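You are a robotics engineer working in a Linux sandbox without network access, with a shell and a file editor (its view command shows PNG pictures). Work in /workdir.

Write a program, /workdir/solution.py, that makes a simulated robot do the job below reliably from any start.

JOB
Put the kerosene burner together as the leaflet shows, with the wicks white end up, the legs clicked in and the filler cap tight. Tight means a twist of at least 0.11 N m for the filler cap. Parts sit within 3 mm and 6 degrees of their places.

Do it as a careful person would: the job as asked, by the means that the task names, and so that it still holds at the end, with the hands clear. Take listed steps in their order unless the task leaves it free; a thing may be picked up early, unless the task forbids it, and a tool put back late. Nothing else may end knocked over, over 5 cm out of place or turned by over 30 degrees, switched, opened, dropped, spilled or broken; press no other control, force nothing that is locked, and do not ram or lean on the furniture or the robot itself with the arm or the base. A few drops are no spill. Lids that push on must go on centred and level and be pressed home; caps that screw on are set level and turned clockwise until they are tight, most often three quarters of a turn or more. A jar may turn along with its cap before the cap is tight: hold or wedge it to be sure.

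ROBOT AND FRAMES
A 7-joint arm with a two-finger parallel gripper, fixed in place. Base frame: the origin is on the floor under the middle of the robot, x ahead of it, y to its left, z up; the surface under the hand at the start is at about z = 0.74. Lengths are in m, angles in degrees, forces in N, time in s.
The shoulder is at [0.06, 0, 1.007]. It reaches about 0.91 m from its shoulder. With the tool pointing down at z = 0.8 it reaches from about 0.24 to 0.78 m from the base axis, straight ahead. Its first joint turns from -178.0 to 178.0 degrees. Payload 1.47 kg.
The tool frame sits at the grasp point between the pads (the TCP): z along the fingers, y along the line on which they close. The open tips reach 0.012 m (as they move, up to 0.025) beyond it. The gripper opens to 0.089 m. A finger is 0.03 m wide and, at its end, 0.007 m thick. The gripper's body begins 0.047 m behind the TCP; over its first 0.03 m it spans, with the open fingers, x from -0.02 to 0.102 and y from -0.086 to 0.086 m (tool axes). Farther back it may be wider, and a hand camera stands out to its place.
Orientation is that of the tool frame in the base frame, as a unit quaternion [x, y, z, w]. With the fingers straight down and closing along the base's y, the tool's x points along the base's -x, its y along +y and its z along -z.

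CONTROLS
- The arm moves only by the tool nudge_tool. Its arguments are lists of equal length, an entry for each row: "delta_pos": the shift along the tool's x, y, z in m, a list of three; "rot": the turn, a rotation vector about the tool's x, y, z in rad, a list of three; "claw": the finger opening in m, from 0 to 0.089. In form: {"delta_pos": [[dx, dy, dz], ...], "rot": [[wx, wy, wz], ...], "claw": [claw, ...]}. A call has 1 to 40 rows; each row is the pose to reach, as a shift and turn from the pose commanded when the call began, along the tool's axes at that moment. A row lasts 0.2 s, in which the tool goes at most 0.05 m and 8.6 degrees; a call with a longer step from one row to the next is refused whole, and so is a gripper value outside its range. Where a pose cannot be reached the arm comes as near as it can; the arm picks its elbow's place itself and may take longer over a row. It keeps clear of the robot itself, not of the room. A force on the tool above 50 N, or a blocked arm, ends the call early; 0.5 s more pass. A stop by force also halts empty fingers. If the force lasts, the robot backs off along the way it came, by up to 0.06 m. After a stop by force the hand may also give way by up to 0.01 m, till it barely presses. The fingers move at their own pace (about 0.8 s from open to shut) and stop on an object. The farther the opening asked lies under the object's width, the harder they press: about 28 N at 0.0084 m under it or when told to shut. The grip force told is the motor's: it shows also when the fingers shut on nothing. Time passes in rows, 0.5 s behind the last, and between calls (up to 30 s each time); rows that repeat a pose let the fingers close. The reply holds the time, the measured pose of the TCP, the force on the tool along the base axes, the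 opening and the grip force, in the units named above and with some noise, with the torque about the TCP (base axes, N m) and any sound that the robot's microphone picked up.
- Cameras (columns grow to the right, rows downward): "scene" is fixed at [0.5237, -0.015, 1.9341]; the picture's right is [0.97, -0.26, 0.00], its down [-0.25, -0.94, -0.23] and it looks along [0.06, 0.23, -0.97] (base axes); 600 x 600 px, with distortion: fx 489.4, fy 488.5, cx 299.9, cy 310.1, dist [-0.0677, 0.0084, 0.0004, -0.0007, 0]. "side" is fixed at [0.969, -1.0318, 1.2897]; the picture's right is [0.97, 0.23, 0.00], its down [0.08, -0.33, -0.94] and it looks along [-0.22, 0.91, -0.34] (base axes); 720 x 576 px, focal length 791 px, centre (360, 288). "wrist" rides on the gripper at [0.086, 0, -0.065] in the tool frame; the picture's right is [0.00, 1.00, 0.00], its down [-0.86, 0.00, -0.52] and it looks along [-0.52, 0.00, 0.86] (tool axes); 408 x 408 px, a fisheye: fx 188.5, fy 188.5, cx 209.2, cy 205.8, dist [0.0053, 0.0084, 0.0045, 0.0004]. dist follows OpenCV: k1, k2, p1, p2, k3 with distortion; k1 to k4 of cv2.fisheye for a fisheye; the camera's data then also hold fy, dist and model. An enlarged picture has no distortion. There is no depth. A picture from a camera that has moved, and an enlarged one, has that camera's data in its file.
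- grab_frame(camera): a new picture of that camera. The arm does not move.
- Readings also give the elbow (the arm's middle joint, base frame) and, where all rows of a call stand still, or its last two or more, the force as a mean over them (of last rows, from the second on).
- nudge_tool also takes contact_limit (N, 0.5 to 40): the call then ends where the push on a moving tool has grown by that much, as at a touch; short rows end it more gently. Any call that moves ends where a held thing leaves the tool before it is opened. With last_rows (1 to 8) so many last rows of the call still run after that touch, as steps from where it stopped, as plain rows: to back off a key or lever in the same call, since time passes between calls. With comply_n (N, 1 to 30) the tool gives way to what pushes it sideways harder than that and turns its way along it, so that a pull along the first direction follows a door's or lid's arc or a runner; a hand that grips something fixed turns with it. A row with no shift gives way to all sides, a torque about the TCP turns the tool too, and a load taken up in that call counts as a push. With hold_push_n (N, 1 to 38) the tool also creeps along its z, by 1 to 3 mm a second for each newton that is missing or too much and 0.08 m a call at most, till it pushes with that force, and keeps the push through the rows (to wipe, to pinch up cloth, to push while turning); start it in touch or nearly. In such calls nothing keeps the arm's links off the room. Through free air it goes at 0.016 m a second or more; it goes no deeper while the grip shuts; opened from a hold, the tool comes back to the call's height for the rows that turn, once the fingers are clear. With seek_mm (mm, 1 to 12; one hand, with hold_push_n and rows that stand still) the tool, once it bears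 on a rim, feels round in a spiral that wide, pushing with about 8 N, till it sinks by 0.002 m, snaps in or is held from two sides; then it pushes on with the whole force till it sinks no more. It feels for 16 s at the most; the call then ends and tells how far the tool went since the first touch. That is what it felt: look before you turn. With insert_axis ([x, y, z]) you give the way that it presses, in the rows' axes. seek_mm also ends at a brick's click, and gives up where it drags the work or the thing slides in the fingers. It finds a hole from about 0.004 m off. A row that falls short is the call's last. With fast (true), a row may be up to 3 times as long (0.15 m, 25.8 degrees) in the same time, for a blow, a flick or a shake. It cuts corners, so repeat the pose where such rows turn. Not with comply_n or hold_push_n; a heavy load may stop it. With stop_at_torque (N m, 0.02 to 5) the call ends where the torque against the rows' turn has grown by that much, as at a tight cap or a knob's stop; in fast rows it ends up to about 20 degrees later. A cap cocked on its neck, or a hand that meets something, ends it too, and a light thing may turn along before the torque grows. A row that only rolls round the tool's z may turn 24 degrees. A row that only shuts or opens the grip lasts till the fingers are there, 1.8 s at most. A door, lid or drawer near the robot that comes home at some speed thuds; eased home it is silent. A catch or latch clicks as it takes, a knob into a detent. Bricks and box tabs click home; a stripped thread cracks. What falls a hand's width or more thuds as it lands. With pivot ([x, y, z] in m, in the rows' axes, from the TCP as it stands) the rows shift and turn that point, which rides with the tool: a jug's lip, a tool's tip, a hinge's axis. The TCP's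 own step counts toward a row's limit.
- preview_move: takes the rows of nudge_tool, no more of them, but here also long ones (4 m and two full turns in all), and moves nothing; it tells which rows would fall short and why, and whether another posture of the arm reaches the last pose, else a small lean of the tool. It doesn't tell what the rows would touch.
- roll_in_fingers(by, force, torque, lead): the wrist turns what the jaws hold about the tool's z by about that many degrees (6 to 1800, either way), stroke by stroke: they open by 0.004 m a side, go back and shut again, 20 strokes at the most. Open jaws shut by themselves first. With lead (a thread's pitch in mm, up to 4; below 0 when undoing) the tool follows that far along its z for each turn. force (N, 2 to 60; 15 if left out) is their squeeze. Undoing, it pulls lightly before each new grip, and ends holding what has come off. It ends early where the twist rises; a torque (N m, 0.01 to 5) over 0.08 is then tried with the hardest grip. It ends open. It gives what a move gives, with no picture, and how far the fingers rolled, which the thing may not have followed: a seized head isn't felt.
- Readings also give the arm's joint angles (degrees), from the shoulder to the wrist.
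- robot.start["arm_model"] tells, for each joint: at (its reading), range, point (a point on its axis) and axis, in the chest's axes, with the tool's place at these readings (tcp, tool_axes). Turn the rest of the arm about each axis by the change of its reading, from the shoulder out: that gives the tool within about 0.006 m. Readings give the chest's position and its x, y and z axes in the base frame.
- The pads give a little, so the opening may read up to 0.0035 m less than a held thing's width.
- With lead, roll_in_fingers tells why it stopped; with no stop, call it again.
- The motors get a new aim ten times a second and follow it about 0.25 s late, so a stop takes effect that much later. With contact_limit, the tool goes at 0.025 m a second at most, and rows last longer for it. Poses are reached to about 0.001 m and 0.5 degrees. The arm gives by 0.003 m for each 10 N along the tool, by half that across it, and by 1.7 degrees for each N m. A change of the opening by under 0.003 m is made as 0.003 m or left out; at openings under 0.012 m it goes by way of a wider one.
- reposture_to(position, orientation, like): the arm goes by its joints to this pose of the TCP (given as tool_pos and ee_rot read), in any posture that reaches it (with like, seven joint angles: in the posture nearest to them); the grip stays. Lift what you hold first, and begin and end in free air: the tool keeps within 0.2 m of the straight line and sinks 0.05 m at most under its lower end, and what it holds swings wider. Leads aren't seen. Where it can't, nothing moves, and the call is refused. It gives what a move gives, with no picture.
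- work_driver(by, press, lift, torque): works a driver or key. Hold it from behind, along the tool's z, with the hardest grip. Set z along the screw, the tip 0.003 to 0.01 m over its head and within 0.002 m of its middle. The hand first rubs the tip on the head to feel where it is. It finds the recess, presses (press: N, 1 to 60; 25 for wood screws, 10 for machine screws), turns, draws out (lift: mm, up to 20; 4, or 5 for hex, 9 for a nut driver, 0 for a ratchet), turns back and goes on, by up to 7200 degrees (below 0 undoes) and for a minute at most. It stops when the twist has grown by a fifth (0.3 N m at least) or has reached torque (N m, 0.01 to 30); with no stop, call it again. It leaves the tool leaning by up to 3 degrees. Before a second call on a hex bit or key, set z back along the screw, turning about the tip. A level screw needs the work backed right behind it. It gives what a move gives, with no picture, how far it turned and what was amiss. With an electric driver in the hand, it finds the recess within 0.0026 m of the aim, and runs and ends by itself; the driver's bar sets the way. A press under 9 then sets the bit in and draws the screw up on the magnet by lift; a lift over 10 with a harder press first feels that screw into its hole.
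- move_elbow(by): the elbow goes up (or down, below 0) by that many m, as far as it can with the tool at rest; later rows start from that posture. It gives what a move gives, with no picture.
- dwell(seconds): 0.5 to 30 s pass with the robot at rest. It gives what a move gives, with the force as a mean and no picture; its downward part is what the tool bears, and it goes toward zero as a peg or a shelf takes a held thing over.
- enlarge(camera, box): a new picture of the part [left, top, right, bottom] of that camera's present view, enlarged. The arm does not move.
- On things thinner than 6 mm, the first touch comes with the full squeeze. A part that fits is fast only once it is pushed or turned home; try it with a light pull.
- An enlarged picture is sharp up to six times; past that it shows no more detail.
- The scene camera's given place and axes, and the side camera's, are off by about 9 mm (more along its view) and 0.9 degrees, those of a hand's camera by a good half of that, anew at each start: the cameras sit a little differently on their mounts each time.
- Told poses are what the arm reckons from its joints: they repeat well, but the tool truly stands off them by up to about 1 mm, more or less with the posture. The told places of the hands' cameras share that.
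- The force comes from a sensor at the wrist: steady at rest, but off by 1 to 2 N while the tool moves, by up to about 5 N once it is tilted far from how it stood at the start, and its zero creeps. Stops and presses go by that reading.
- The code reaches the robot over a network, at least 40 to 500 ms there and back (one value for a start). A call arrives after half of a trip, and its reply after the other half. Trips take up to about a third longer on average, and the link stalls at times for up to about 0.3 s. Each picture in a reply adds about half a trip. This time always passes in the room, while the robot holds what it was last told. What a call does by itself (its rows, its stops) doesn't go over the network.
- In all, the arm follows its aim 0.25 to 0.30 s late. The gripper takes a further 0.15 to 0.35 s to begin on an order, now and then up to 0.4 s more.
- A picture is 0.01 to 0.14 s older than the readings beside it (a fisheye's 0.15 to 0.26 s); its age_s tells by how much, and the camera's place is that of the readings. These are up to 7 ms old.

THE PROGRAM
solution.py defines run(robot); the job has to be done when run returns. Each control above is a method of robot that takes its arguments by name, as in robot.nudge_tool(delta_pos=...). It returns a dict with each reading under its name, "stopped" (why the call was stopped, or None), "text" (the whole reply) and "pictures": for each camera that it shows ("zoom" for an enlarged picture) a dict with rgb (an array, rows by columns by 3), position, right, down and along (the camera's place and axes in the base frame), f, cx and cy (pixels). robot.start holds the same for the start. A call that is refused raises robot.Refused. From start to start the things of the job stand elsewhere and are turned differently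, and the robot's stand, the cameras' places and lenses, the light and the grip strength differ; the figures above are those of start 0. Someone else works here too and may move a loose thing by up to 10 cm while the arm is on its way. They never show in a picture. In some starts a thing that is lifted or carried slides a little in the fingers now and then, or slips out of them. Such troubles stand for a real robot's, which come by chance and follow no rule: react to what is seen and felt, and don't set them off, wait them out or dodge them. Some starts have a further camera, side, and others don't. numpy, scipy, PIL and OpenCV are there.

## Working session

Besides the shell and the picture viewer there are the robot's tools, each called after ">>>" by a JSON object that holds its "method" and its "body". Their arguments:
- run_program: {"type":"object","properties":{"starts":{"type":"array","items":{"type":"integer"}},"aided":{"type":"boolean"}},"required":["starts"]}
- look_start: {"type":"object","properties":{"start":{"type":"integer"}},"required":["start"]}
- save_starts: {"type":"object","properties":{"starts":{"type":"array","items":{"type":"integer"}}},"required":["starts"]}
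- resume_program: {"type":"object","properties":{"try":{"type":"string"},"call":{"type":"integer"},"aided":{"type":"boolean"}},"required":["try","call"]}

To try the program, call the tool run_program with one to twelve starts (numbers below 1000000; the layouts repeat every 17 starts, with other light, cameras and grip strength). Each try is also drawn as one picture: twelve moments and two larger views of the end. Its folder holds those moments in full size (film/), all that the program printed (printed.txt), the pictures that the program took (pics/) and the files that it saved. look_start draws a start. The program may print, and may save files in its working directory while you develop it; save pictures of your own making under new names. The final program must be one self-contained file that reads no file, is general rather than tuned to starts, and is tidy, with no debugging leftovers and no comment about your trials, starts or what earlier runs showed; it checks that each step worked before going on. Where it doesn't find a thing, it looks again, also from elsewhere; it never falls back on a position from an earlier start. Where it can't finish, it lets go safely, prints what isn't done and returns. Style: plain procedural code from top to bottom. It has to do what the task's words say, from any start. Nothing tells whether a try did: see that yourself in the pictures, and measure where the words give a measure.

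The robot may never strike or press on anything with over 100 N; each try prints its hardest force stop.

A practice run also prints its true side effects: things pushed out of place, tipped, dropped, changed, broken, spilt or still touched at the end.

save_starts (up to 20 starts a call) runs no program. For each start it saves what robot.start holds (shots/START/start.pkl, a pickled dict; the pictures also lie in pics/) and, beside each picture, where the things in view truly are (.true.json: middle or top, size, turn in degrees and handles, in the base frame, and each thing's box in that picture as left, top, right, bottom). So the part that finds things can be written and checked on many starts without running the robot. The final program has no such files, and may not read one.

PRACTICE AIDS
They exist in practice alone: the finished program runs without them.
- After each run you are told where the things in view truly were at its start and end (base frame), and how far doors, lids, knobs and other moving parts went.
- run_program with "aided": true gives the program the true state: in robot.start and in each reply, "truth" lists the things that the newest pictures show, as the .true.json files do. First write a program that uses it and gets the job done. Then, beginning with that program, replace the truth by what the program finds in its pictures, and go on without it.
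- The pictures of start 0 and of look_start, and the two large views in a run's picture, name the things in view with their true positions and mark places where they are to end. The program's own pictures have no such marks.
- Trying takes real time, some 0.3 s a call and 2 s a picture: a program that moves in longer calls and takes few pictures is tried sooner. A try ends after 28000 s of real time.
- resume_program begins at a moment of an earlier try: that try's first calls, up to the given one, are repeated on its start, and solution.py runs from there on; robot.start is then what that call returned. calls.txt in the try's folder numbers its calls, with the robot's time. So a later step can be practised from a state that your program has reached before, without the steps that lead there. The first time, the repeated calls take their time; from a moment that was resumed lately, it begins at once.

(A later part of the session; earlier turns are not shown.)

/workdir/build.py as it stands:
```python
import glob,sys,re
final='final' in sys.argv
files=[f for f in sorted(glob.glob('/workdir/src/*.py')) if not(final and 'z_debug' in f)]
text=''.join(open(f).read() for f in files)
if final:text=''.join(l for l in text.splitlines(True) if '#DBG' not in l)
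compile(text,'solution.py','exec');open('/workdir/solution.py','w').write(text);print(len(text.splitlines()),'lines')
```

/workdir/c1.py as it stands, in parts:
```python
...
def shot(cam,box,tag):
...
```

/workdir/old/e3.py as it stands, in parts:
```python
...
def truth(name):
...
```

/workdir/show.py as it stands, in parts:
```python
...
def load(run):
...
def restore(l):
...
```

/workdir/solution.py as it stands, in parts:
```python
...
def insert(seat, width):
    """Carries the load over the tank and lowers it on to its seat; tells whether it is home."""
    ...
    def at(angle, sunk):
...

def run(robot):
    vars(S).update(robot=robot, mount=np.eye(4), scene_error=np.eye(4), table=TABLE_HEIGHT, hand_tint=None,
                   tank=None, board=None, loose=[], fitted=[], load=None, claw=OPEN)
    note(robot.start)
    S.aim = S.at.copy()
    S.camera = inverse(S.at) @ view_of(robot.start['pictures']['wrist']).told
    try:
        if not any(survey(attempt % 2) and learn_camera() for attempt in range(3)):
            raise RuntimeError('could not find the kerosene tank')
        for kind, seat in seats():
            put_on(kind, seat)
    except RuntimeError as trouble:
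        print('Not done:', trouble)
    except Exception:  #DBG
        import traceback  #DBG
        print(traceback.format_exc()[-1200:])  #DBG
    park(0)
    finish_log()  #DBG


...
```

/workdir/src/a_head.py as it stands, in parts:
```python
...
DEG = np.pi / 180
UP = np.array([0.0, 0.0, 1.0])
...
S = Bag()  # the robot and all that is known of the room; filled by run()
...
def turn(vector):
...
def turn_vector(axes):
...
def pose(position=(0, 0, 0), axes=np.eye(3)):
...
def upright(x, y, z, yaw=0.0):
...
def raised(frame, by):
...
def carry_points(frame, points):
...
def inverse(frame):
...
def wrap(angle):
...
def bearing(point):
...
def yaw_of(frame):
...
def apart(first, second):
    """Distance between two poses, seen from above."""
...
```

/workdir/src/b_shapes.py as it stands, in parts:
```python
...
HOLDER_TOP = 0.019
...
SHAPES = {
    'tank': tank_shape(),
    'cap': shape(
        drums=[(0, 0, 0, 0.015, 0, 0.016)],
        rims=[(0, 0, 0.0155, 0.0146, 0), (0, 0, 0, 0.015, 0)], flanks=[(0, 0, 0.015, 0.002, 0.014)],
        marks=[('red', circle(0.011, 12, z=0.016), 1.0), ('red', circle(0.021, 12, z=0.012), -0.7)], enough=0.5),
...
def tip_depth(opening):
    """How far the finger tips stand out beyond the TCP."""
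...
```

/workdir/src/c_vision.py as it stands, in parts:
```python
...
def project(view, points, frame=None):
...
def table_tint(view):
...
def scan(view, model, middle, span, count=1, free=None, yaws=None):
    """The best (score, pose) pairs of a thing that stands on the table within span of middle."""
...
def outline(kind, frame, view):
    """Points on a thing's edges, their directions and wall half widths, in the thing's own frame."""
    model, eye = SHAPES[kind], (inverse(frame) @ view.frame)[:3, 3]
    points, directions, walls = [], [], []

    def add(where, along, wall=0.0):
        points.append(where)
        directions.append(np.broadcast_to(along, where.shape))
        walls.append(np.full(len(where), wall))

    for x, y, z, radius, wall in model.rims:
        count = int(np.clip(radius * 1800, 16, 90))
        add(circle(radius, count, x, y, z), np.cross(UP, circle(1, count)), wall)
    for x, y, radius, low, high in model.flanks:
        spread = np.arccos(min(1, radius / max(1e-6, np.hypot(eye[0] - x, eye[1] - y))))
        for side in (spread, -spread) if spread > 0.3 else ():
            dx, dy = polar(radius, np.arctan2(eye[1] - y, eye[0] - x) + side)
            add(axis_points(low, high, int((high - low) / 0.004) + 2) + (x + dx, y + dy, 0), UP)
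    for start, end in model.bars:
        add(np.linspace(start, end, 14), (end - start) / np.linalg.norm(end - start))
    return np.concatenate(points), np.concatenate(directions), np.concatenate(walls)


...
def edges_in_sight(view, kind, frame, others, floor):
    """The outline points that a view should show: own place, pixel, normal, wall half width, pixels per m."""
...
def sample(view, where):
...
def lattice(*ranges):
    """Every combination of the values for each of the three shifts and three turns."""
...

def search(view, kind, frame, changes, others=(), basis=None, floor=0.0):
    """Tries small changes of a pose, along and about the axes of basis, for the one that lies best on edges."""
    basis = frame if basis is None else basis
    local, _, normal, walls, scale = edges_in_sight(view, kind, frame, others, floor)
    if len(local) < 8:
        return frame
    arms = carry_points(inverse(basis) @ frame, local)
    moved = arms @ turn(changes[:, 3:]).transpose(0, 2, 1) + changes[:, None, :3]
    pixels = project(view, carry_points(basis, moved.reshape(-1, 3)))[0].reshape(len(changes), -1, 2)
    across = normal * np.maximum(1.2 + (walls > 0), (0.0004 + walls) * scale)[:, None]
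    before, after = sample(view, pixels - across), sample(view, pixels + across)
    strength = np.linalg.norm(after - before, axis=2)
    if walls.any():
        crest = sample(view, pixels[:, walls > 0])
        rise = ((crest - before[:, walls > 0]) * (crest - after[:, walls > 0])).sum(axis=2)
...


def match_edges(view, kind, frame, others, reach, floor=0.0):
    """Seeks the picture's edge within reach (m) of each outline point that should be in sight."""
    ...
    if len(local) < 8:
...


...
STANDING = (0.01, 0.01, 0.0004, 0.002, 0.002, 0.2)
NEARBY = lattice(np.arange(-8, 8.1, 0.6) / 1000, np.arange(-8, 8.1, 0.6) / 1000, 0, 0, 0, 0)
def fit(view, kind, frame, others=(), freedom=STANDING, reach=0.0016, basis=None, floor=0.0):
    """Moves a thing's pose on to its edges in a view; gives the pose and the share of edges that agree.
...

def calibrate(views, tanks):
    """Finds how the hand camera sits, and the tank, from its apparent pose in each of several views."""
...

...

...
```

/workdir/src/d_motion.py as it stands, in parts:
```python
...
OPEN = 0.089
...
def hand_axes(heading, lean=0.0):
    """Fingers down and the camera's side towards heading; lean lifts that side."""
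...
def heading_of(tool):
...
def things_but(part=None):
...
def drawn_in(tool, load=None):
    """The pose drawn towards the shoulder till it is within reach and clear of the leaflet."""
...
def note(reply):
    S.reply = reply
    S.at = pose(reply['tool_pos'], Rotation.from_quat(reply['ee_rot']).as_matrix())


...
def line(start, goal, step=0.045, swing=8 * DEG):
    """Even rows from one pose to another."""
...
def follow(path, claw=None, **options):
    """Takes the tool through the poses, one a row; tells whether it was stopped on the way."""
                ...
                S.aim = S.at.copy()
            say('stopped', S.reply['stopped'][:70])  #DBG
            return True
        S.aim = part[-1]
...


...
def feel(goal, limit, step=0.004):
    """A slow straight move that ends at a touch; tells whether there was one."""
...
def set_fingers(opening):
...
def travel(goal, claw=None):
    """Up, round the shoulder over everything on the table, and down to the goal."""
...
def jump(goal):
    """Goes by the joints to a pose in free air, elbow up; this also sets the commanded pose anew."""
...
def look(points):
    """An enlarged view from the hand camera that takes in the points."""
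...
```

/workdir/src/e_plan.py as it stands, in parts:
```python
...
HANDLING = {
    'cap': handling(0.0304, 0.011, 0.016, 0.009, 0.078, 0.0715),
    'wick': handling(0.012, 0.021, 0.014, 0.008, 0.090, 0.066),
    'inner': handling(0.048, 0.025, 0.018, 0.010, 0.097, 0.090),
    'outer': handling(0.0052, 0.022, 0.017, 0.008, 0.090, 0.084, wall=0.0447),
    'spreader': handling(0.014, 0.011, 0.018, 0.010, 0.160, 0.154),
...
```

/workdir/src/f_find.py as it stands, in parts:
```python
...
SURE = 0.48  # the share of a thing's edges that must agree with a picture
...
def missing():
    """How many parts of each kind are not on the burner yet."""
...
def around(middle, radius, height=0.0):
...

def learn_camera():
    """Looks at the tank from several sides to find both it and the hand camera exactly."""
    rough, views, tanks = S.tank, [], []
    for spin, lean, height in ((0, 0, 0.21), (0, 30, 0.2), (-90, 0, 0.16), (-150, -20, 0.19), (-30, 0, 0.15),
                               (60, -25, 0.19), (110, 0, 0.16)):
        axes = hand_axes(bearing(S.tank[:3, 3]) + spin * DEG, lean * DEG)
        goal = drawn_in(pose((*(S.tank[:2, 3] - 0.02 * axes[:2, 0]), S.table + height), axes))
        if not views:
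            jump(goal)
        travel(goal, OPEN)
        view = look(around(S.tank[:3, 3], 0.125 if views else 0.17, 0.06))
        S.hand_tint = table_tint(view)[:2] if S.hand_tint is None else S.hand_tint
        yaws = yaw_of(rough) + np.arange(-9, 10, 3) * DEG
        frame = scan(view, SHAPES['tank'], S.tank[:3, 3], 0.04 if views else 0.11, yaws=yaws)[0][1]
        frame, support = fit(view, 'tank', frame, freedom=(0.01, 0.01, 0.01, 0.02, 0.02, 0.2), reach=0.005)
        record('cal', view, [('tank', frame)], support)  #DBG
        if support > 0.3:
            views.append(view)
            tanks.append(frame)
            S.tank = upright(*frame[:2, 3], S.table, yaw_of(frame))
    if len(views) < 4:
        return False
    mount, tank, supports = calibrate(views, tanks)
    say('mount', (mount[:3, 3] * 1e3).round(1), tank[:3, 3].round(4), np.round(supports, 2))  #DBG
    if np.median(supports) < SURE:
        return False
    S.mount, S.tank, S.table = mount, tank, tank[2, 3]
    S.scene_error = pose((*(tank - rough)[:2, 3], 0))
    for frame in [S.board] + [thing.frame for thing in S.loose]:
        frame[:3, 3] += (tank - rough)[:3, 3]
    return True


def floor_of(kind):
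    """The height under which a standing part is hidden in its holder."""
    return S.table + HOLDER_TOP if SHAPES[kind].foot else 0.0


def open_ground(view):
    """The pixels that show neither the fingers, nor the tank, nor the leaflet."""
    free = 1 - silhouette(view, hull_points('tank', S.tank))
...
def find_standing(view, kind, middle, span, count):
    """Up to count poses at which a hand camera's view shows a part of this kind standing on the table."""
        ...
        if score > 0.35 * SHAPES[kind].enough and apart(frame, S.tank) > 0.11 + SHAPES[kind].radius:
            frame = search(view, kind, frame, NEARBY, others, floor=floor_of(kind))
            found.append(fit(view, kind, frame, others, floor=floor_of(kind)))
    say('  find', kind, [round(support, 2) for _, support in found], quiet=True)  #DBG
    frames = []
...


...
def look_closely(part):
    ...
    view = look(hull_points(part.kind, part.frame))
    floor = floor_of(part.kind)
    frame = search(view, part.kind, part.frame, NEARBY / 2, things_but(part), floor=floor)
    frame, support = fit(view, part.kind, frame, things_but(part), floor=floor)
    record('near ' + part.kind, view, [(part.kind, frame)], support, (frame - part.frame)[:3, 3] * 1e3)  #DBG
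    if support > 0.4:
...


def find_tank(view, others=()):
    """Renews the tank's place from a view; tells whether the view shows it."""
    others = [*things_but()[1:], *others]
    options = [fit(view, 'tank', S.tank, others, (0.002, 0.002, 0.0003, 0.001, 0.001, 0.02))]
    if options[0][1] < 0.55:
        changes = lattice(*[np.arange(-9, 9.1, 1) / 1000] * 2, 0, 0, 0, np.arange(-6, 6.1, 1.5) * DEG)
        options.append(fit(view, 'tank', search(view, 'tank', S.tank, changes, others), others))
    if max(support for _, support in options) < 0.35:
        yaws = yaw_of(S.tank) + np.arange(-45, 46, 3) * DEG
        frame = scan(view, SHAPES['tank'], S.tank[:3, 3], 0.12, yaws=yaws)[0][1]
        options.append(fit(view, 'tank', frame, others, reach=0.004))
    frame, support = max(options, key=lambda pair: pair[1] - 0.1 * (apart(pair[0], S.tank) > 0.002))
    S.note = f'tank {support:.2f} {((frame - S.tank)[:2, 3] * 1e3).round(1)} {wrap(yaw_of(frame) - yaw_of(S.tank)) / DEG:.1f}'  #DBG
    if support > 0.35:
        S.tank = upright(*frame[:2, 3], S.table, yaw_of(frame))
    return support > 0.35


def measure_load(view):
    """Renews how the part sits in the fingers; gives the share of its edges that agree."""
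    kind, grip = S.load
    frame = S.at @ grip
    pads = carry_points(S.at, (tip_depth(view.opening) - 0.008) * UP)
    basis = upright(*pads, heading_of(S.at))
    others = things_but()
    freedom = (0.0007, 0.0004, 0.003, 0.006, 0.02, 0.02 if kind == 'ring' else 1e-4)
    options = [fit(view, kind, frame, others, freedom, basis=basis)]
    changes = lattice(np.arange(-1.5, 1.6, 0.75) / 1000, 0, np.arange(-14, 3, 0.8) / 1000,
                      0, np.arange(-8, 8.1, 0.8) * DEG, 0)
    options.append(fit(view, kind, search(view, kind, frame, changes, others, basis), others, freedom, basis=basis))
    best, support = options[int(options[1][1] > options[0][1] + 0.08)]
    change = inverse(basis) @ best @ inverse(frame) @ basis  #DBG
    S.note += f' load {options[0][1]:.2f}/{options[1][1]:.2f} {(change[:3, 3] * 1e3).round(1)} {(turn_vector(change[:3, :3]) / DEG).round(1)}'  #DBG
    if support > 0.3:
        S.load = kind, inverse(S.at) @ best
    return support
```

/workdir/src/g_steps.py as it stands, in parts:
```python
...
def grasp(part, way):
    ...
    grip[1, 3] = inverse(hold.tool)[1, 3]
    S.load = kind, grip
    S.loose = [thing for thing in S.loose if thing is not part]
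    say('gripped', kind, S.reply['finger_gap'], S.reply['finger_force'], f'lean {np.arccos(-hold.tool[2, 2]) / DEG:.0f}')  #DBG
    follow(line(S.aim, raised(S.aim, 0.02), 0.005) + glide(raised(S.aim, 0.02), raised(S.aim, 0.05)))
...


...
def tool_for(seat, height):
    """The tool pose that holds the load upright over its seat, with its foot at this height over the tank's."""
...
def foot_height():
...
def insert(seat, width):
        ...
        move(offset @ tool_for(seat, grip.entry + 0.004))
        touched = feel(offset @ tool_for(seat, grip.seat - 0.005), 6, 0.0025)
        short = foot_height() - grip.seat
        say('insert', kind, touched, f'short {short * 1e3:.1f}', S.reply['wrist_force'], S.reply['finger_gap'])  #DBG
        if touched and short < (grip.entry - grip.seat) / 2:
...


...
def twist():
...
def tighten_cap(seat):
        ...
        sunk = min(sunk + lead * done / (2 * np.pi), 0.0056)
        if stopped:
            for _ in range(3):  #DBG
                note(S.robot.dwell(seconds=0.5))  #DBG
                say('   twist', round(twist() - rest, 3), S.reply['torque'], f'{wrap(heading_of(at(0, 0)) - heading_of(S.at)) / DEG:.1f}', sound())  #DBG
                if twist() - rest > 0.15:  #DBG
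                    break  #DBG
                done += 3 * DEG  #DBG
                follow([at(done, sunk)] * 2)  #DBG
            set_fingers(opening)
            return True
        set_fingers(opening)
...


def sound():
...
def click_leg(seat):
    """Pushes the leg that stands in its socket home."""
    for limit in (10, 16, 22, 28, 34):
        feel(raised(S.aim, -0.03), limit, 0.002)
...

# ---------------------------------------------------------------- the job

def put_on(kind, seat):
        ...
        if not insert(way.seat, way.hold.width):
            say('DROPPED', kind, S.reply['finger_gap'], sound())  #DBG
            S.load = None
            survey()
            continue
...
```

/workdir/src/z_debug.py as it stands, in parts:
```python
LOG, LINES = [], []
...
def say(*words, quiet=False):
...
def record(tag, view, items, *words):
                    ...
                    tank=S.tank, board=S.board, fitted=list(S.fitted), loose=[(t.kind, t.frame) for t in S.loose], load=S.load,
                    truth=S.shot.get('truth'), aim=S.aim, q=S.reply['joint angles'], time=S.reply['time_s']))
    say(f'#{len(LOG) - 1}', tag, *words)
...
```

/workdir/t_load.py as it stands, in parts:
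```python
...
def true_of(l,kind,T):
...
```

View /workdir/v/a.png

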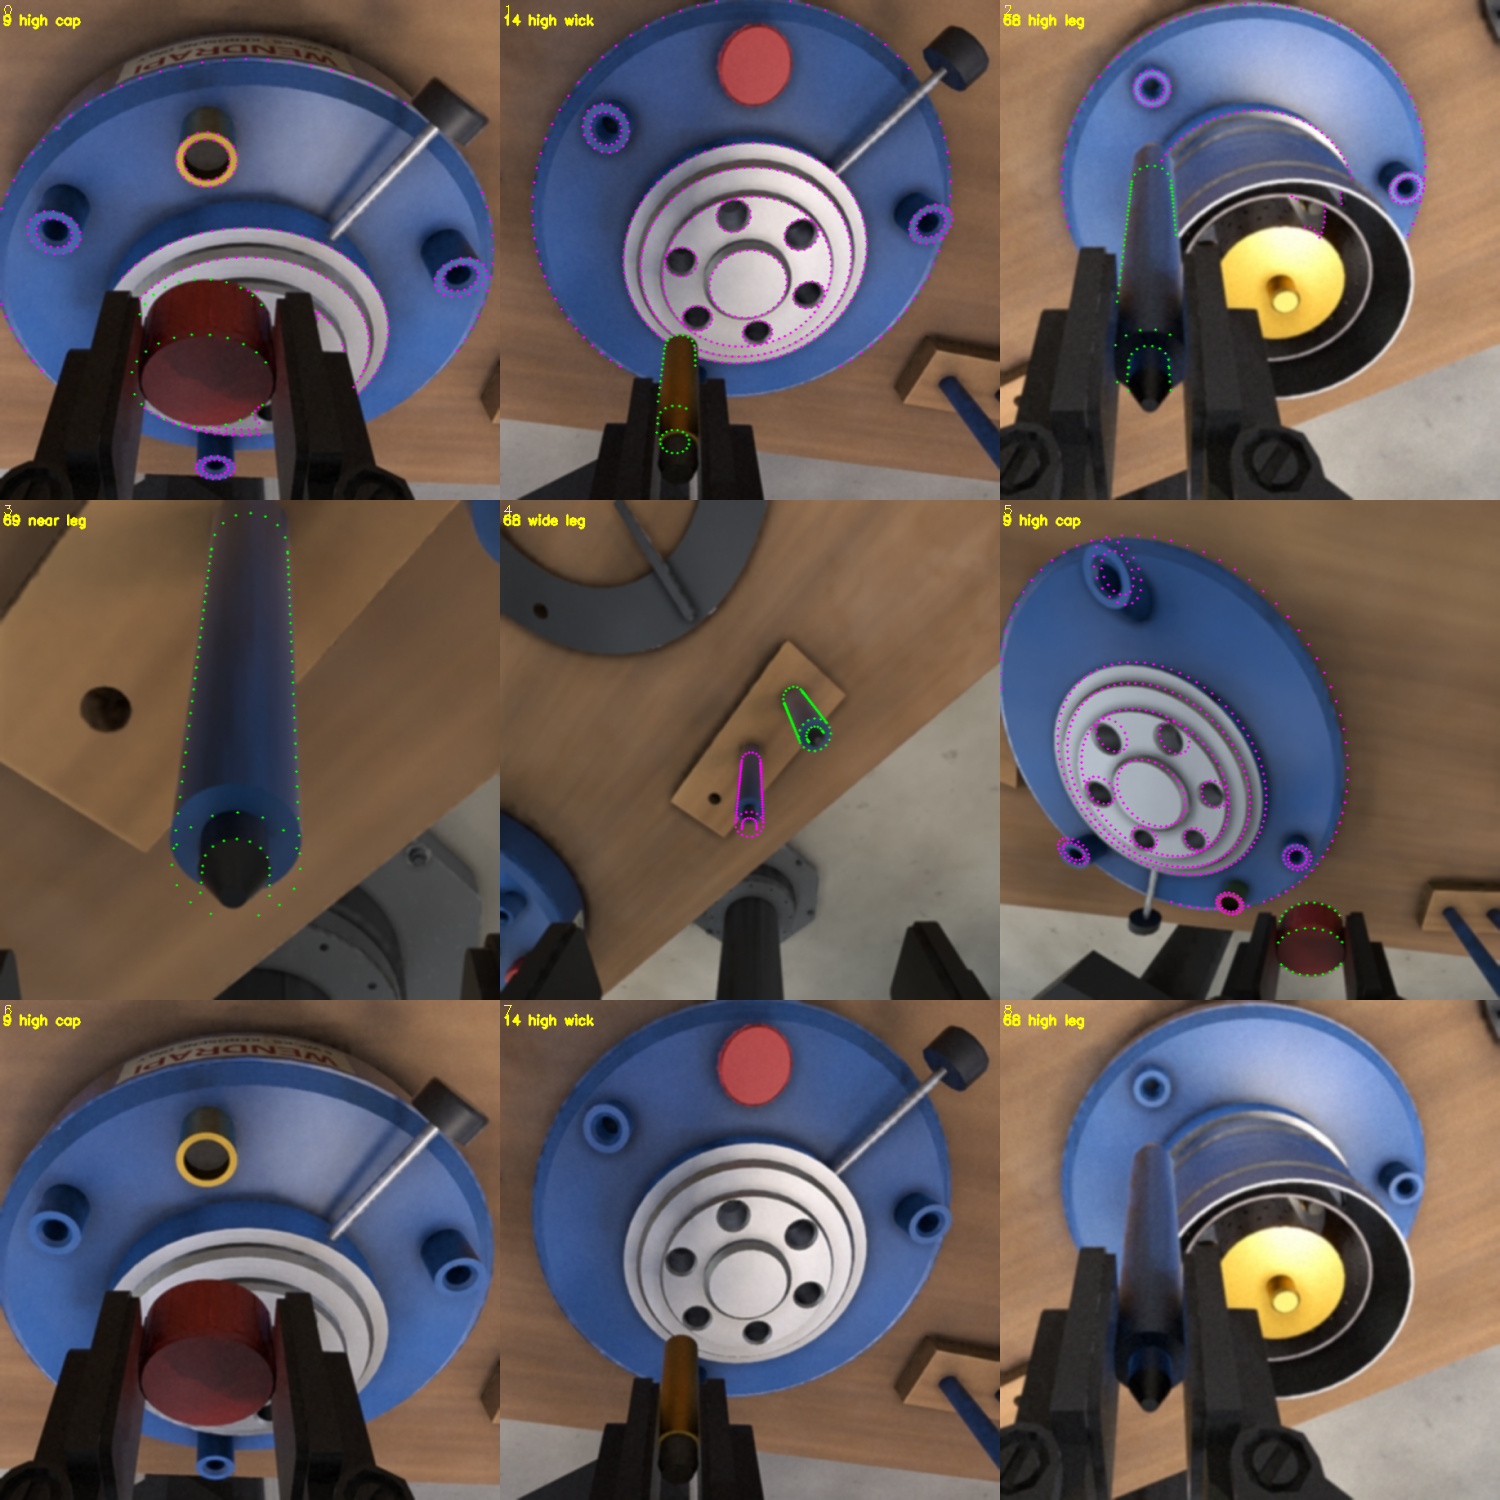

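```bash
cd /workdir && grep -H 'moved\|lost\|touched\|bad gap\|DROP\|refused' runs/009*/log.txt | cut -c1-150; grep -h 'ring' runs/009_start{0,7}/log.txt | grep -v 'survey\|stopped' | cut -c1-150; sed -n 70,76p runs/009_start7/calls.txt; sed -n 70,78p runs/009_start12/calls.txt
cat > x_cap.py <<'E'
import sys
sys.path.insert(0,'/workdir')
src=''.join(open('/workdir/src/'+f).read() for f in ['a_head.py','b_shapes.py','c_vision.py','d_motion.py','z_debug.py'])
open('/workdir/solution.py','w').write(src+'''
def run(robot):
    S.robot=robot;note(robot.start);S.aim=S.at.copy();S.claw=0.
    h0=heading_of(S.at);T0=S.aim.copy();print(S.reply['finger_gap'],S.reply['torque'])
    set_fingers(0);print(S.reply['finger_gap'],S.reply['torque'])
    for a in list(range(15,61,15))+list(range(62,112,2))+[108,106,104,102,100,98]:
        T=T0@upright(0,0,.003*min(a,80)/360,a*DEG)
        follow(line(S.aim,T,.01,3*DEG)+[T]*2)
        print(a,f"{wrap(h0-heading_of(S.at))/DEG:.1f}",S.reply['torque'][2],S.reply['wrist_force'],[r for r in S.reply['text'].split('\\\\n') if r.startswith('heard')],end=' | ')
        if a in(60,90,110):
            r=robot.grab_frame(camera='wrist');print([(t['name'][:3],t['centre'],t['yaw']) for t in r['truth'] if t['name'] in('kerosene tank','filler cap')])
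'''.replace('\\\\\\\\n','\\\\n'))
E
python3 x_cap.py; tail -8 solution.py
```

```text
runs/009_start12/log.txt:[595] moved jacket 0.09
[643]   find ring [np.float64(0.11), np.float64(0.11), np.float64(0.08)]
[695]   find ring [np.float64(0.09), np.float64(0.09), np.float64(0.09)]
[750]   find ring [np.float64(0.91), np.float64(0.07), np.float64(0.09)]
[750] #78 wide ring
[753] #79 near ring 0.90 [ 1.028 -0.848 -0.106]
[758] gripped ring 0.01 28.00 lean 20
[768] #80 high ring tank 0.76 [-0.1  0.5] 0.1 load 0.93/0.93 [-0.3 -0.4 -0.2] [ 0.2 -0.1 -0.5]
[769] #81 low ring tank 0.73 [0.3 0. ] 0.1 load 0.93/0.93 [-0.  -0.2  0.1] [0.  0.  0.1]
[774] insert ring True short -0.4 [0.0, 0.0, -2.0] 0.01
[779] #82 seat ring 0.88 [-0.326  0.092 -0.238] 0.02
[540]   find ring [np.float64(0.11), np.float64(0.16), np.float64(0.12)]
[676]   find ring [np.float64(0.13), np.float64(0.11), np.float64(0.2)]
[730]   find ring [np.float64(0.14), np.float64(0.16), np.float64(0.15)]
[785]   find ring [np.float64(0.89), np.float64(0.12), np.float64(0.14)]
[785] #80 wide ring
[789] #81 near ring 0.92 [ 0.414 -0.116 -0.126]
[794] gripped ring 0.01 26.90 lean 0
[804] #82 high ring tank 0.80 [1.3 1. ] -0.6 load 0.90/0.90 [-1.3 -0.4 -0.2] [ 0.   0.2 -0.6]
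[806] #83 low ring tank 0.83 [-0.1 -0.1] 0.4 load 0.91/0.91 [0.2 0.  0.3] [0.1 0.  0.1]
[810] insert ring True short 0.5 [-0.5, -0.1, -1.9] 0.01
[816] #84 seat ring 0.90 [ 0.58  -0.183 -0.205] 0.08
70 170.0 s nudge_tool
71 171.5 s nudge_tool
72 174.8 s nudge_tool
73 176.5 s nudge_tool
74 182.3 s nudge_tool
75 183.7 s dwell
76 184.8 s nudge_tool
70 169.4 s nudge_tool
71 170.9 s nudge_tool
72 174.3 s nudge_tool
73 176.0 s nudge_tool
74 181.7 s nudge_tool
75 182.8 s dwell
76 184.0 s nudge_tool
77 185.1 s dwell
78 186.2 s nudge_tool
    h0=heading_of(S.at);T0=S.aim.copy();print(S.reply['finger_gap'],S.reply['torque'])
    set_fingers(0);print(S.reply['finger_gap'],S.reply['torque'])
    for a in list(range(15,61,15))+list(range(62,112,2))+[108,106,104,102,100,98]:
        T=T0@upright(0,0,.003*min(a,80)/360,a*DEG)
        follow(line(S.aim,T,.01,3*DEG)+[T]*2)
        print(a,f"{wrap(h0-heading_of(S.at))/DEG:.1f}",S.reply['torque'][2],S.reply['wrist_force'],[r for r in S.reply['text'].split('\\n') if r.startswith('heard')],end=' | ')
        if a in(60,90,110):
            r=robot.grab_frame(camera='wrist');print([(t['name'][:3],t['centre'],t['yaw']) for t in r['truth'] if t['name'] in('kerosene tank','filler cap')])
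```

>>> {"method": "resume_program", "body": {"try": "009_start7", "call": 72, "aided": true}}

```text
start 7: the program ran to its end; ended at 226 s after 39 calls; force stops 0; side effects: ks cap is still touched; picture: runs/010_start7/film.png
truly, at the start (base frame, m): kerosene tank middle [0.415, 0.405, 0.788], turned 130.0 degrees; wick tube middle [0.201, 0.58, 0.771], turned -65.0 degrees; wick tube middle [0.219, 0.542, 0.771], turned -65.0 degrees; wick tube middle [0.236, 0.504, 0.771], turned -65.0 degrees; wick tube middle [0.239, 0.598, 0.771], turned -65.0 degrees; wick tube middle [0.257, 0.56, 0.771], turned -65.0 degrees; wick tube middle [0.274, 0.522, 0.771], turned -65.0 degrees; inner flame tube middle [0.033, 0.518, 0.775], turned -25.0 degrees; outer flame tube middle [0.345, 0.64, 0.778], turned -33.0 degrees; burner jacket middle [0.087, 0.666, 0.788], turned 8.0 degrees; flame spreader middle [0.645, 0.037, 0.752], turned 64.0 degrees; pot ring middle [0.713, 0.237, 0.756], turned -41.0 degrees; burner leg middle [0.485, 0.192, 0.813], turned -47.0 degrees; burner leg middle [0.519, 0.156, 0.813], turned -47.0 degrees; burner leg middle [0.553, 0.119, 0.813], turned -47.0 degrees; filler cap middle [0.563, -0.009, 0.748], turned 32.0 degrees
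truly, at the end (base frame, m): kerosene tank middle [0.41, 0.41, 0.788], turned 130.0 degrees; wick tube middle [0.201, 0.58, 0.771], turned -65.0 degrees; wick tube middle [0.219, 0.542, 0.771], turned -65.0 degrees; wick tube middle [0.236, 0.504, 0.771], turned -65.0 degrees; wick tube middle [0.239, 0.598, 0.771], turned -65.0 degrees; wick tube middle [0.257, 0.56, 0.771], turned -65.0 degrees; wick tube middle [0.274, 0.522, 0.771], turned -65.0 degrees; inner flame tube middle [0.033, 0.518, 0.775], turned -25.0 degrees; outer flame tube middle [0.345, 0.64, 0.778], turned -33.0 degrees; burner jacket middle [0.087, 0.666, 0.788], turned 8.0 degrees; flame spreader middle [0.645, 0.037, 0.752], turned 64.0 degrees; pot ring middle [0.713, 0.237, 0.756], turned -41.0 degrees; burner leg middle [0.485, 0.192, 0.813], turned -47.0 degrees; burner leg middle [0.519, 0.156, 0.813], turned -47.0 degrees; burner leg middle [0.553, 0.119, 0.813], turned -47.0 degrees; filler cap middle [0.458, 0.487, 0.814], turned 94.0 degrees
0.0396 [0.06, 0.02, -0.01]
0.03 [0.06, 0.03, -0.01]
15 14.1 -0.01 [2.0, -0.5, 0.2] [] | 30 28.9 0.01 [2.9, -0.8, 0.2] [] | 45 43.7 0.02 [3.2, -1.0, 0.2] [] | 60 58.7 0.05 [2.7, -2.0, 0.6] [] | [('ker', [0.412, 0.404, 0.788], 131.0), ('fil', [0.46, 0.482, 0.814], 111.0)]
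62 60.6 0.03 [2.7, -0.7, 0.0] [] | 64 63.0 0.04 [2.2, -3.2, 0.7] [] | 66 65.2 0.06 [2.3, -2.8, 0.7] [] | 68 67.0 0.08 [2.2, -2.9, 0.7] [] | 70 69.2 0.11 [2.3, -3.0, 1.0] [] | 72 71.1 0.11 [2.9, -2.8, 0.5] [] | 74 73.1 0.13 [2.5, -2.6, 0.7] [] | 76 75.2 0.12 [2.5, -2.7, 0.7] [] | 78 77.2 0.16 [3.0, -2.9, 0.4] [] | 80 79.1 0.17 [2.4, -2.6, 0.6] [] | 82 81.1 0.21 [2.8, -3.1, 0.7] [] | 84 83.2 0.18 [2.6, -3.2, 0.4] [] | 86 85.3 0.2 [2.1, -3.1, 0.7] [] | 88 87.6 0.21 [2.2, -4.0, 0.8] [] | 90 89.4 0.32 [2.0, -3.5, 0.7] [] | [('ker', [0.411, 0.405, 0.788], 131.0), ('fil', [0.458, 0.484, 0.814], 84.0)]
92 91.0 0.42 [2.1, -4.6, 1.2] [] | 94 93.1 0.44 [3.0, -3.5, 0.7] [] | 96 95.4 0.3 [1.8, -4.7, 1.4] [] | 98 97.5 0.39 [1.3, -4.7, 1.7] [] | 100 99.4 0.39 [0.8, -3.7, 1.4] [] | 102 101.6 0.38 [-0.1, -5.6, 4.0] [] | 104 103.5 0.38 [0.8, -4.2, 2.7] [] | 106 105.4 0.34 [0.6, -4.8, 3.3] [] | 108 107.6 0.33 [0.2, -3.1, 2.9] [] | 110 110.0 0.28 [-0.9, -4.1, 3.4] [] | [('ker', [0.41, 0.41, 0.788], 130.0), ('fil', [0.458, 0.487, 0.814], 82.0)]
108 108.6 -0.18 [-0.7, -3.0, 3.1] [] | 106 106.9 -0.17 [0.1, -2.9, 3.1] [] | 104 104.5 -0.17 [-0.5, -3.6, 2.9] [] | 102 102.6 -0.16 [-1.2, -2.8, 3.2] [] | 100 100.4 -0.15 [-0.7, -2.8, 3.1] [] | 98 98.6 -0.14 [-1.9, -2.9, 3.2] [] |
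```

```bash
cd /workdir
python3 - <<'E'
s=open('/workdir/src/c_vision.py').read()
old=s[s.index('def search(view'):s.index('def match_edges')]
new='''def search(view, kind, frame, changes, others, basis, floor):
    """Tries small changes of a pose, along and about the axes of basis; gives the few that lie best on edges."""
    local, _, normal, walls, scale = edges_in_sight(view, kind, frame, others, floor)
    if len(local) < 8:
        return []
    arms = carry_points(inverse(basis) @ frame, local)
    moved = arms @ turn(changes[:, 3:]).transpose(0, 2, 1) + changes[:, None, :3]
    pixels = project(view, carry_points(basis, moved.reshape(-1, 3)))[0].reshape(len(changes), -1, 2)
    across = normal * np.maximum(1.2 + (walls > 0), (0.0004 + walls) * scale)[:, None]
    before, after = sample(view, pixels - across), sample(view, pixels + across)
    strength = np.linalg.norm(after - before, axis=2)
    if walls.any():
        crest = sample(view, pixels[:, walls > 0])
        rise = ((crest - before[:, walls > 0]) * (crest - after[:, walls > 0])).sum(axis=2)
        strength[:, walls > 0] = np.sqrt(np.maximum(rise, 0))
    merit, found = (strength / (strength + 12)).mean(axis=1), []
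    for _ in range(3):
        best = merit.argmax()
        found.append(basis @ pose(changes[best, :3], turn(changes[best, 3:])) @ inverse(basis) @ frame)
        merit[np.linalg.norm(moved - moved[best], axis=2).max(axis=1) < 0.0018] = 0
    return found


'''
s=s.replace(old,new)
s=s.replace("int((high - low) / 0.004) + 2","int((high - low) / 0.009) + 2")
s=s.replace('''def calibrate(views''','''def locate(view, kind, frame, changes, others=(), freedom=STANDING, basis=None, floor=0.0, doubt=0.05):
    """The best fit at a pose or near it; one away from the pose has to be better by doubt."""
    basis = frame if basis is None else basis
    best = fit(view, kind, frame, others, freedom, basis=basis, floor=floor)
    bar = best[1] + doubt
    for start in search(view, kind, frame, changes, others, basis, floor):
        option = fit(view, kind, start, others, freedom, basis=start @ inverse(frame) @ basis, floor=floor)
        if option[1] > bar:
            best, bar = option, option[1]
    return best


def calibrate(views''')
s=s.replace("int(np.clip(radius * 1800, 16, 90))","int(np.clip(radius * 1800, 20, 90))")
open('/workdir/src/c_vision.py','w').write(s)

s=open('/workdir/src/f_find.py').read()
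s=s.replace('''            frame = search(view, kind, frame, NEARBY, others, floor=floor_of(kind))
            found.append(fit(view, kind, frame, others, floor=floor_of(kind)))''','''            found.append(locate(view, kind, frame, NEARBY, others, floor=floor_of(kind), doubt=0))''')
s=s.replace('''    floor = floor_of(part.kind)
    frame = search(view, part.kind, part.frame, NEARBY / 2, things_but(part), floor=floor)
    frame, support = fit(view, part.kind, frame, things_but(part), floor=floor)
''','''    frame, support = locate(view, part.kind, part.frame, NEARBY, things_but(part), floor=floor_of(part.kind))
''')
s=s.replace("return S.table + HOLDER_TOP if SHAPES[kind].foot else 0.0","return S.table + HOLDER_TOP - 0.001 if SHAPES[kind].foot else 0.0")
s=s.replace("[round(support, 2) for _, support in found]","[round(float(support), 2) for _, support in found]")
open('/workdir/src/f_find.py','w').write(s)
E
cat > t_near.py <<'E'
from t_load import *
import collections
R=collections.defaultdict(list)
for run in sys.argv[1:]:
    L=load(run)
    for i,l in enumerate(L):
        w=l['tag'].split()
        if w[0] not in('near','wide') or not l['truth']:continue
        v=restore(l);k=w[1];S.claw=0
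        if w[0]=='wide':
            if not l['items']:continue
            mid=[T for kk,T in l['items'] if kk==k]
            if not mid:continue
            F=find_standing(v,k,mid[0][:3,3],.15,missing()[k]);last=F
            e=[np.linalg.norm(true_of(l,k,T)[1][:2])*1e3 for T in F];R['wide '+k]+=e
            if len(F)<missing()[k] or max(e)>2.5:print(run,i,l['tag'],len(F),missing()[k],np.round(e,1),LINES[-1])
        else:
            T0=min(last,key=lambda T:apart(T,l['items'][0][1]));part=min(S.loose,key=lambda t:apart(t.frame,T0))
            T,su=locate(v,k,T0,NEARBY,things_but(part),floor=floor_of(k));e=np.linalg.norm(true_of(l,k,T)[1][:2])*1e3;R['near '+k].append(e);R['sup '+k].append(su)
            if e>2 or su<.6:print(run,i,l['tag'],round(e,1),round(su,2))
for k in sorted(R):print(k,len(R[k]),np.round([np.min(R[k]),np.median(R[k]),np.max(R[k])],2),end=' | ')
E
time python3 t_near.py 009_start0 009_start7 009_start12
```

```text
009_start0 23 wide wick 4 4 [1.6 1.8 2.3 5.1] [0]   find wick [0.71, 0.78, 0.55, 0.54, 0.33, 0.0]
009_start0 28 wide wick 3 3 [2.2 2.  3. ] [0]   find wick [0.71, 0.69, 0.65, 0.4, 0.0]
009_start0 33 wide wick 2 2 [1.3 2.6] [0]   find wick [0.63, 0.58, 0.36, 0.47]
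009_start0 58 wide jacket 1 1 [2.6] [0]   find jacket [0.84, 0.11, 0.2]
009_start0 79 near ring 2.2 0.9
009_start7 25 wide wick 4 4 [1.8 2.1 3.6 2. ] [0]   find wick [0.76, 0.65, 0.58, 0.59, 0.24, 0.41]
009_start7 60 wide jacket 1 1 [2.7] [0]   find jacket [0.78, 0.19, 0.23]
009_start12 17 wide wick 4 5 [1.9 1.8 1.2 2.1] [0]   find wick [0.76, 0.65, 0.76, 0.65, 0.48, 0.29, 0.27]
009_start12 59 near jacket 87.9 0.11
near cap 3 [1.29 1.76 1.78] | near inner 3 [1.14 1.4  1.58] | near jacket 4 [ 1.14  1.7  87.91] | near leg 9 [0.71 1.28 1.86] | near outer 3 [0.95 1.1  1.3 ] | near ring 2 [1.96 2.06 2.16] | near spreader 3 [0.74 0.89 0.97] | near wick 18 [0.51 1.42 1.87] | sup cap 3 [0.8  0.82 0.9 ] | sup inner 3 [0.74 0.75 0.86] | sup jacket 4 [0.11 0.87 0.89] | sup leg 9 [0.89 0.92 0.95] | sup outer 3 [0.74 0.78 0.85] | sup ring 2 [0.9  0.91 0.92] | sup spreader 3 [0.83 0.85 0.94] | sup wick 18 [0.8  0.88 0.92] | wide cap 3 [1.37 1.81 1.92] | wide inner 3 [1.58 1.74 2.24] | wide jacket 5 [1.65 2.05 2.66] | wide leg 18 [1.01 1.44 2.27] | wide outer 3 [0.33 1.9  1.96] | wide ring 2 [1.47 1.53 1.6 ] | wide spreader 3 [0.74 1.34 2.21] | wide wick 62 [0.86 1.64 5.14] | 
real	0m17.563s
user	0m22.568s
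sys	0m0.317s
```

```bash
cd /workdir && python3 - <<'E'
s=open('/workdir/src/f_find.py').read()
old=s[s.index('def learn_camera'):s.index('def floor_of')]
new='''def learn_camera():
    """Looks at the tank from several sides to find both it and the hand camera exactly."""
    rough, first, views, tanks = S.tank, None, [], []
    stances = [(0, 0, 0.21), (-40, 0, 0.15), (-150, -20, 0.19), (-90, 0, 0.16), (0, 30, 0.2), (60, -25, 0.19),
               (110, 0, 0.16)]
    for spin, lean, height in stances * 2:
        axes = hand_axes(bearing(S.tank[:3, 3]) + spin * DEG, lean * DEG)
        goal = drawn_in(pose((*(S.tank[:2, 3] - 0.02 * axes[:2, 0]), S.table + height), axes))
        if first is None:
            jump(goal)
        travel(goal, OPEN)
        for radius in (0.125, 0.22) if views else (0.2,):
            view = look(around(S.tank[:3, 3], radius, 0.06))
            S.hand_tint = table_tint(view)[:2] if S.hand_tint is None else S.hand_tint
            yaws = yaw_of(S.tank) + np.arange(-9, 10, 3) * DEG * (1 if radius < 0.21 else 4)
            frame = scan(view, SHAPES['tank'], S.tank[:3, 3], radius - 0.08, yaws=yaws)[0][1]
            frame, support = fit(view, 'tank', frame, freedom=(0.01, 0.01, 0.01, 0.02, 0.02, 0.2), reach=0.006)
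            record('cal', view, [('tank', frame)], support)  #DBG
            if support > 0.55:
                break
        else:
            continue
        first = frame if first is None else first
        if views and apart(frame, S.tank) > 0.03:
            views, tanks = [], []
        views.append(view)
        tanks.append(frame)
        S.tank = upright(*frame[:2, 3], S.table, yaw_of(frame))
        if len(views) == len(stances):
            break
    if len(views) < 4:
        return False
    mount, tank, supports = calibrate(views, tanks)
    say('mount', (mount[:3, 3] * 1e3).round(1), tank[:3, 3].round(4), np.round(supports, 2))  #DBG
    if np.median(supports) < 0.6:
        return False
    S.mount, S.tank, S.table = mount, tank, tank[2, 3]
    error = (tank if apart(tank, first) < 0.02 else first)[:2, 3] - rough[:2, 3]
    S.scene_error = pose((*error, 0)) @ S.scene_error
    for frame in [S.board] + [thing.frame for thing in S.loose]:
        frame[:3, 3] += (*error, S.table - rough[2, 3])
    return True


'''
s=s.replace(old,new)
old=s[s.index('def find_tank'):]
new='''def find_tank(view, others=()):
    """Renews the tank's place from a view; tells whether the view shows it."""
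    others = [*things_but()[1:], *others]
    changes = lattice(*[np.arange(-9, 9.1, 1) / 1000] * 2, 0, 0, 0, np.arange(-6, 6.1, 1.5) * DEG)
    frame, support = fit(view, 'tank', S.tank, others, (0.002, 0.002, 0.0003, 0.001, 0.001, 0.02))
    if support < 0.7:
        frame, support = locate(view, 'tank', frame, changes, others)
    if support < SURE:
        yaws = yaw_of(S.tank) + np.arange(-45, 46, 3) * DEG
        rough = scan(view, SHAPES['tank'], S.tank[:3, 3], 0.12, yaws=yaws)[0][1]
        frame, support = locate(view, 'tank', rough, changes, others)
    S.note = f'tank {support:.2f} {((frame - S.tank)[:2, 3] * 1e3).round(1)} {wrap(yaw_of(frame) - yaw_of(S.tank)) / DEG:.1f}'  #DBG
    if support > SURE:
        S.tank = upright(*frame[:2, 3], S.table, yaw_of(frame))
    return support > SURE


def measure_load(view):
    """Renews how the part sits in the fingers; gives the share of its edges that agree."""
    kind, grip = S.load
    frame = S.at @ grip
    basis = upright(*carry_points(S.at, (tip_depth(view.opening) - 0.008) * UP), heading_of(S.at))
    slides = np.arange(-HANDLING[kind].depth, 0.001, 0.0006)
    if SHAPES[kind].radius < 0.02:
        changes, freedom = lattice(0, 0, slides, 0, 0, 0), (0.0001, 0.0001, 0.0003, 0.001, 0.001, 1e-4)
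    else:
        changes = lattice(0, 0, slides, np.arange(-3, 3.1, 1) * DEG, np.arange(-8, 8.1, 1) * DEG, 0)
        freedom = (0.0007, 0.0005, 0.002, 0.01, 0.01, 0.02 if kind == 'ring' else 1e-4)
    best, support = locate(view, kind, frame, changes, things_but(), freedom, basis, doubt=0.1)
    change = inverse(basis) @ best @ inverse(frame) @ basis  #DBG
    S.note += f' load {support:.2f} {(change[:3, 3] * 1e3).round(1)} {(turn_vector(change[:3, :3]) / DEG).round(1)}'  #DBG
    if support > 0.4:
        S.load = kind, inverse(S.at) @ best
    return support
'''
s=s.replace(old,new)
open('/workdir/src/f_find.py','w').write(s)

s=open('/workdir/src/g_steps.py').read()
s=s.replace("feel(offset @ tool_for(seat, grip.seat - 0.005), 6, 0.0025)","feel(offset @ tool_for(seat, grip.seat - 0.010), 5, 0.0025)")
s=s.replace("""    S.load = kind, grip
""","""    S.load = kind, grip
    S.taken = S.load  #DBG
""")
old=s[s.index("        if stopped:\n            for _ in range(3)"):s.index("        set_fingers(opening)\n        follow([at(angle")]
new='''        if stopped:
            twists = []
            while len(twists) < 10 and max(twists, default=0) < 0.22:
                done += 2.5 * DEG
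                follow([at(done, sunk)] * 3)
                twists.append(twist() - rest)
            say('twists', np.round(twists, 2), sound())  #DBG
            set_fingers(opening)
            return max(twists) > 0.14
'''
s=s.replace(old,new)
old=s[s.index("    for limit in (10, 16"):s.index("# ---------------------------------------------------------------- the job")]
new='''    for limit in (18, 22):
        feel(raised(S.aim, -0.022), limit, 0.002)
        say('push', limit, f'short {(foot_height() - HANDLING["leg"].seat) * 1e3:.1f}', S.reply['wrist_force'], sound())  #DBG
        if any('snap' in row for row in sound()):
            return True
    return False


'''
s=s.replace(old,new)
s=s.replace("""            say('DROPPED', kind, S.reply['finger_gap'], sound())  #DBG
""","""            say('DROPPED', kind, S.reply['finger_gap'], sound())  #DBG
            look(around(S.at[:3, 3], 0.3))  #DBG
""")
s=s.replace("say('gripped', kind, S.reply['finger_gap'],","say('gripped', kind, str(S.reply['finger_gap']),").replace("S.reply['wrist_force'], S.reply['finger_gap'])","S.reply['wrist_force'], str(S.reply['finger_gap']))")
open('/workdir/src/g_steps.py','w').write(s)

s=open('/workdir/src/d_motion.py').read()
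s=s.replace("            say('stopped', S.reply['stopped'][:70])  #DBG\n","            if 'asked' not in S.reply['stopped']: say('STOPPED', S.reply['stopped'][:170])  #DBG\n")
s=s.replace("""    S.reply = reply
""","""    S.reply = reply
    if 'heard' in reply['text']: say('HEARD', sound())  #DBG
""")
open('/workdir/src/d_motion.py','w').write(s)
s=open('/workdir/src/z_debug.py').read()
s=s.replace("truth=S.shot.get('truth'),","truth=S.shot.get('truth'), taken=getattr(S, 'taken', None),")
open('/workdir/src/z_debug.py','w').write(s)
E
python3 build.py
```

```text
1428 lines
```

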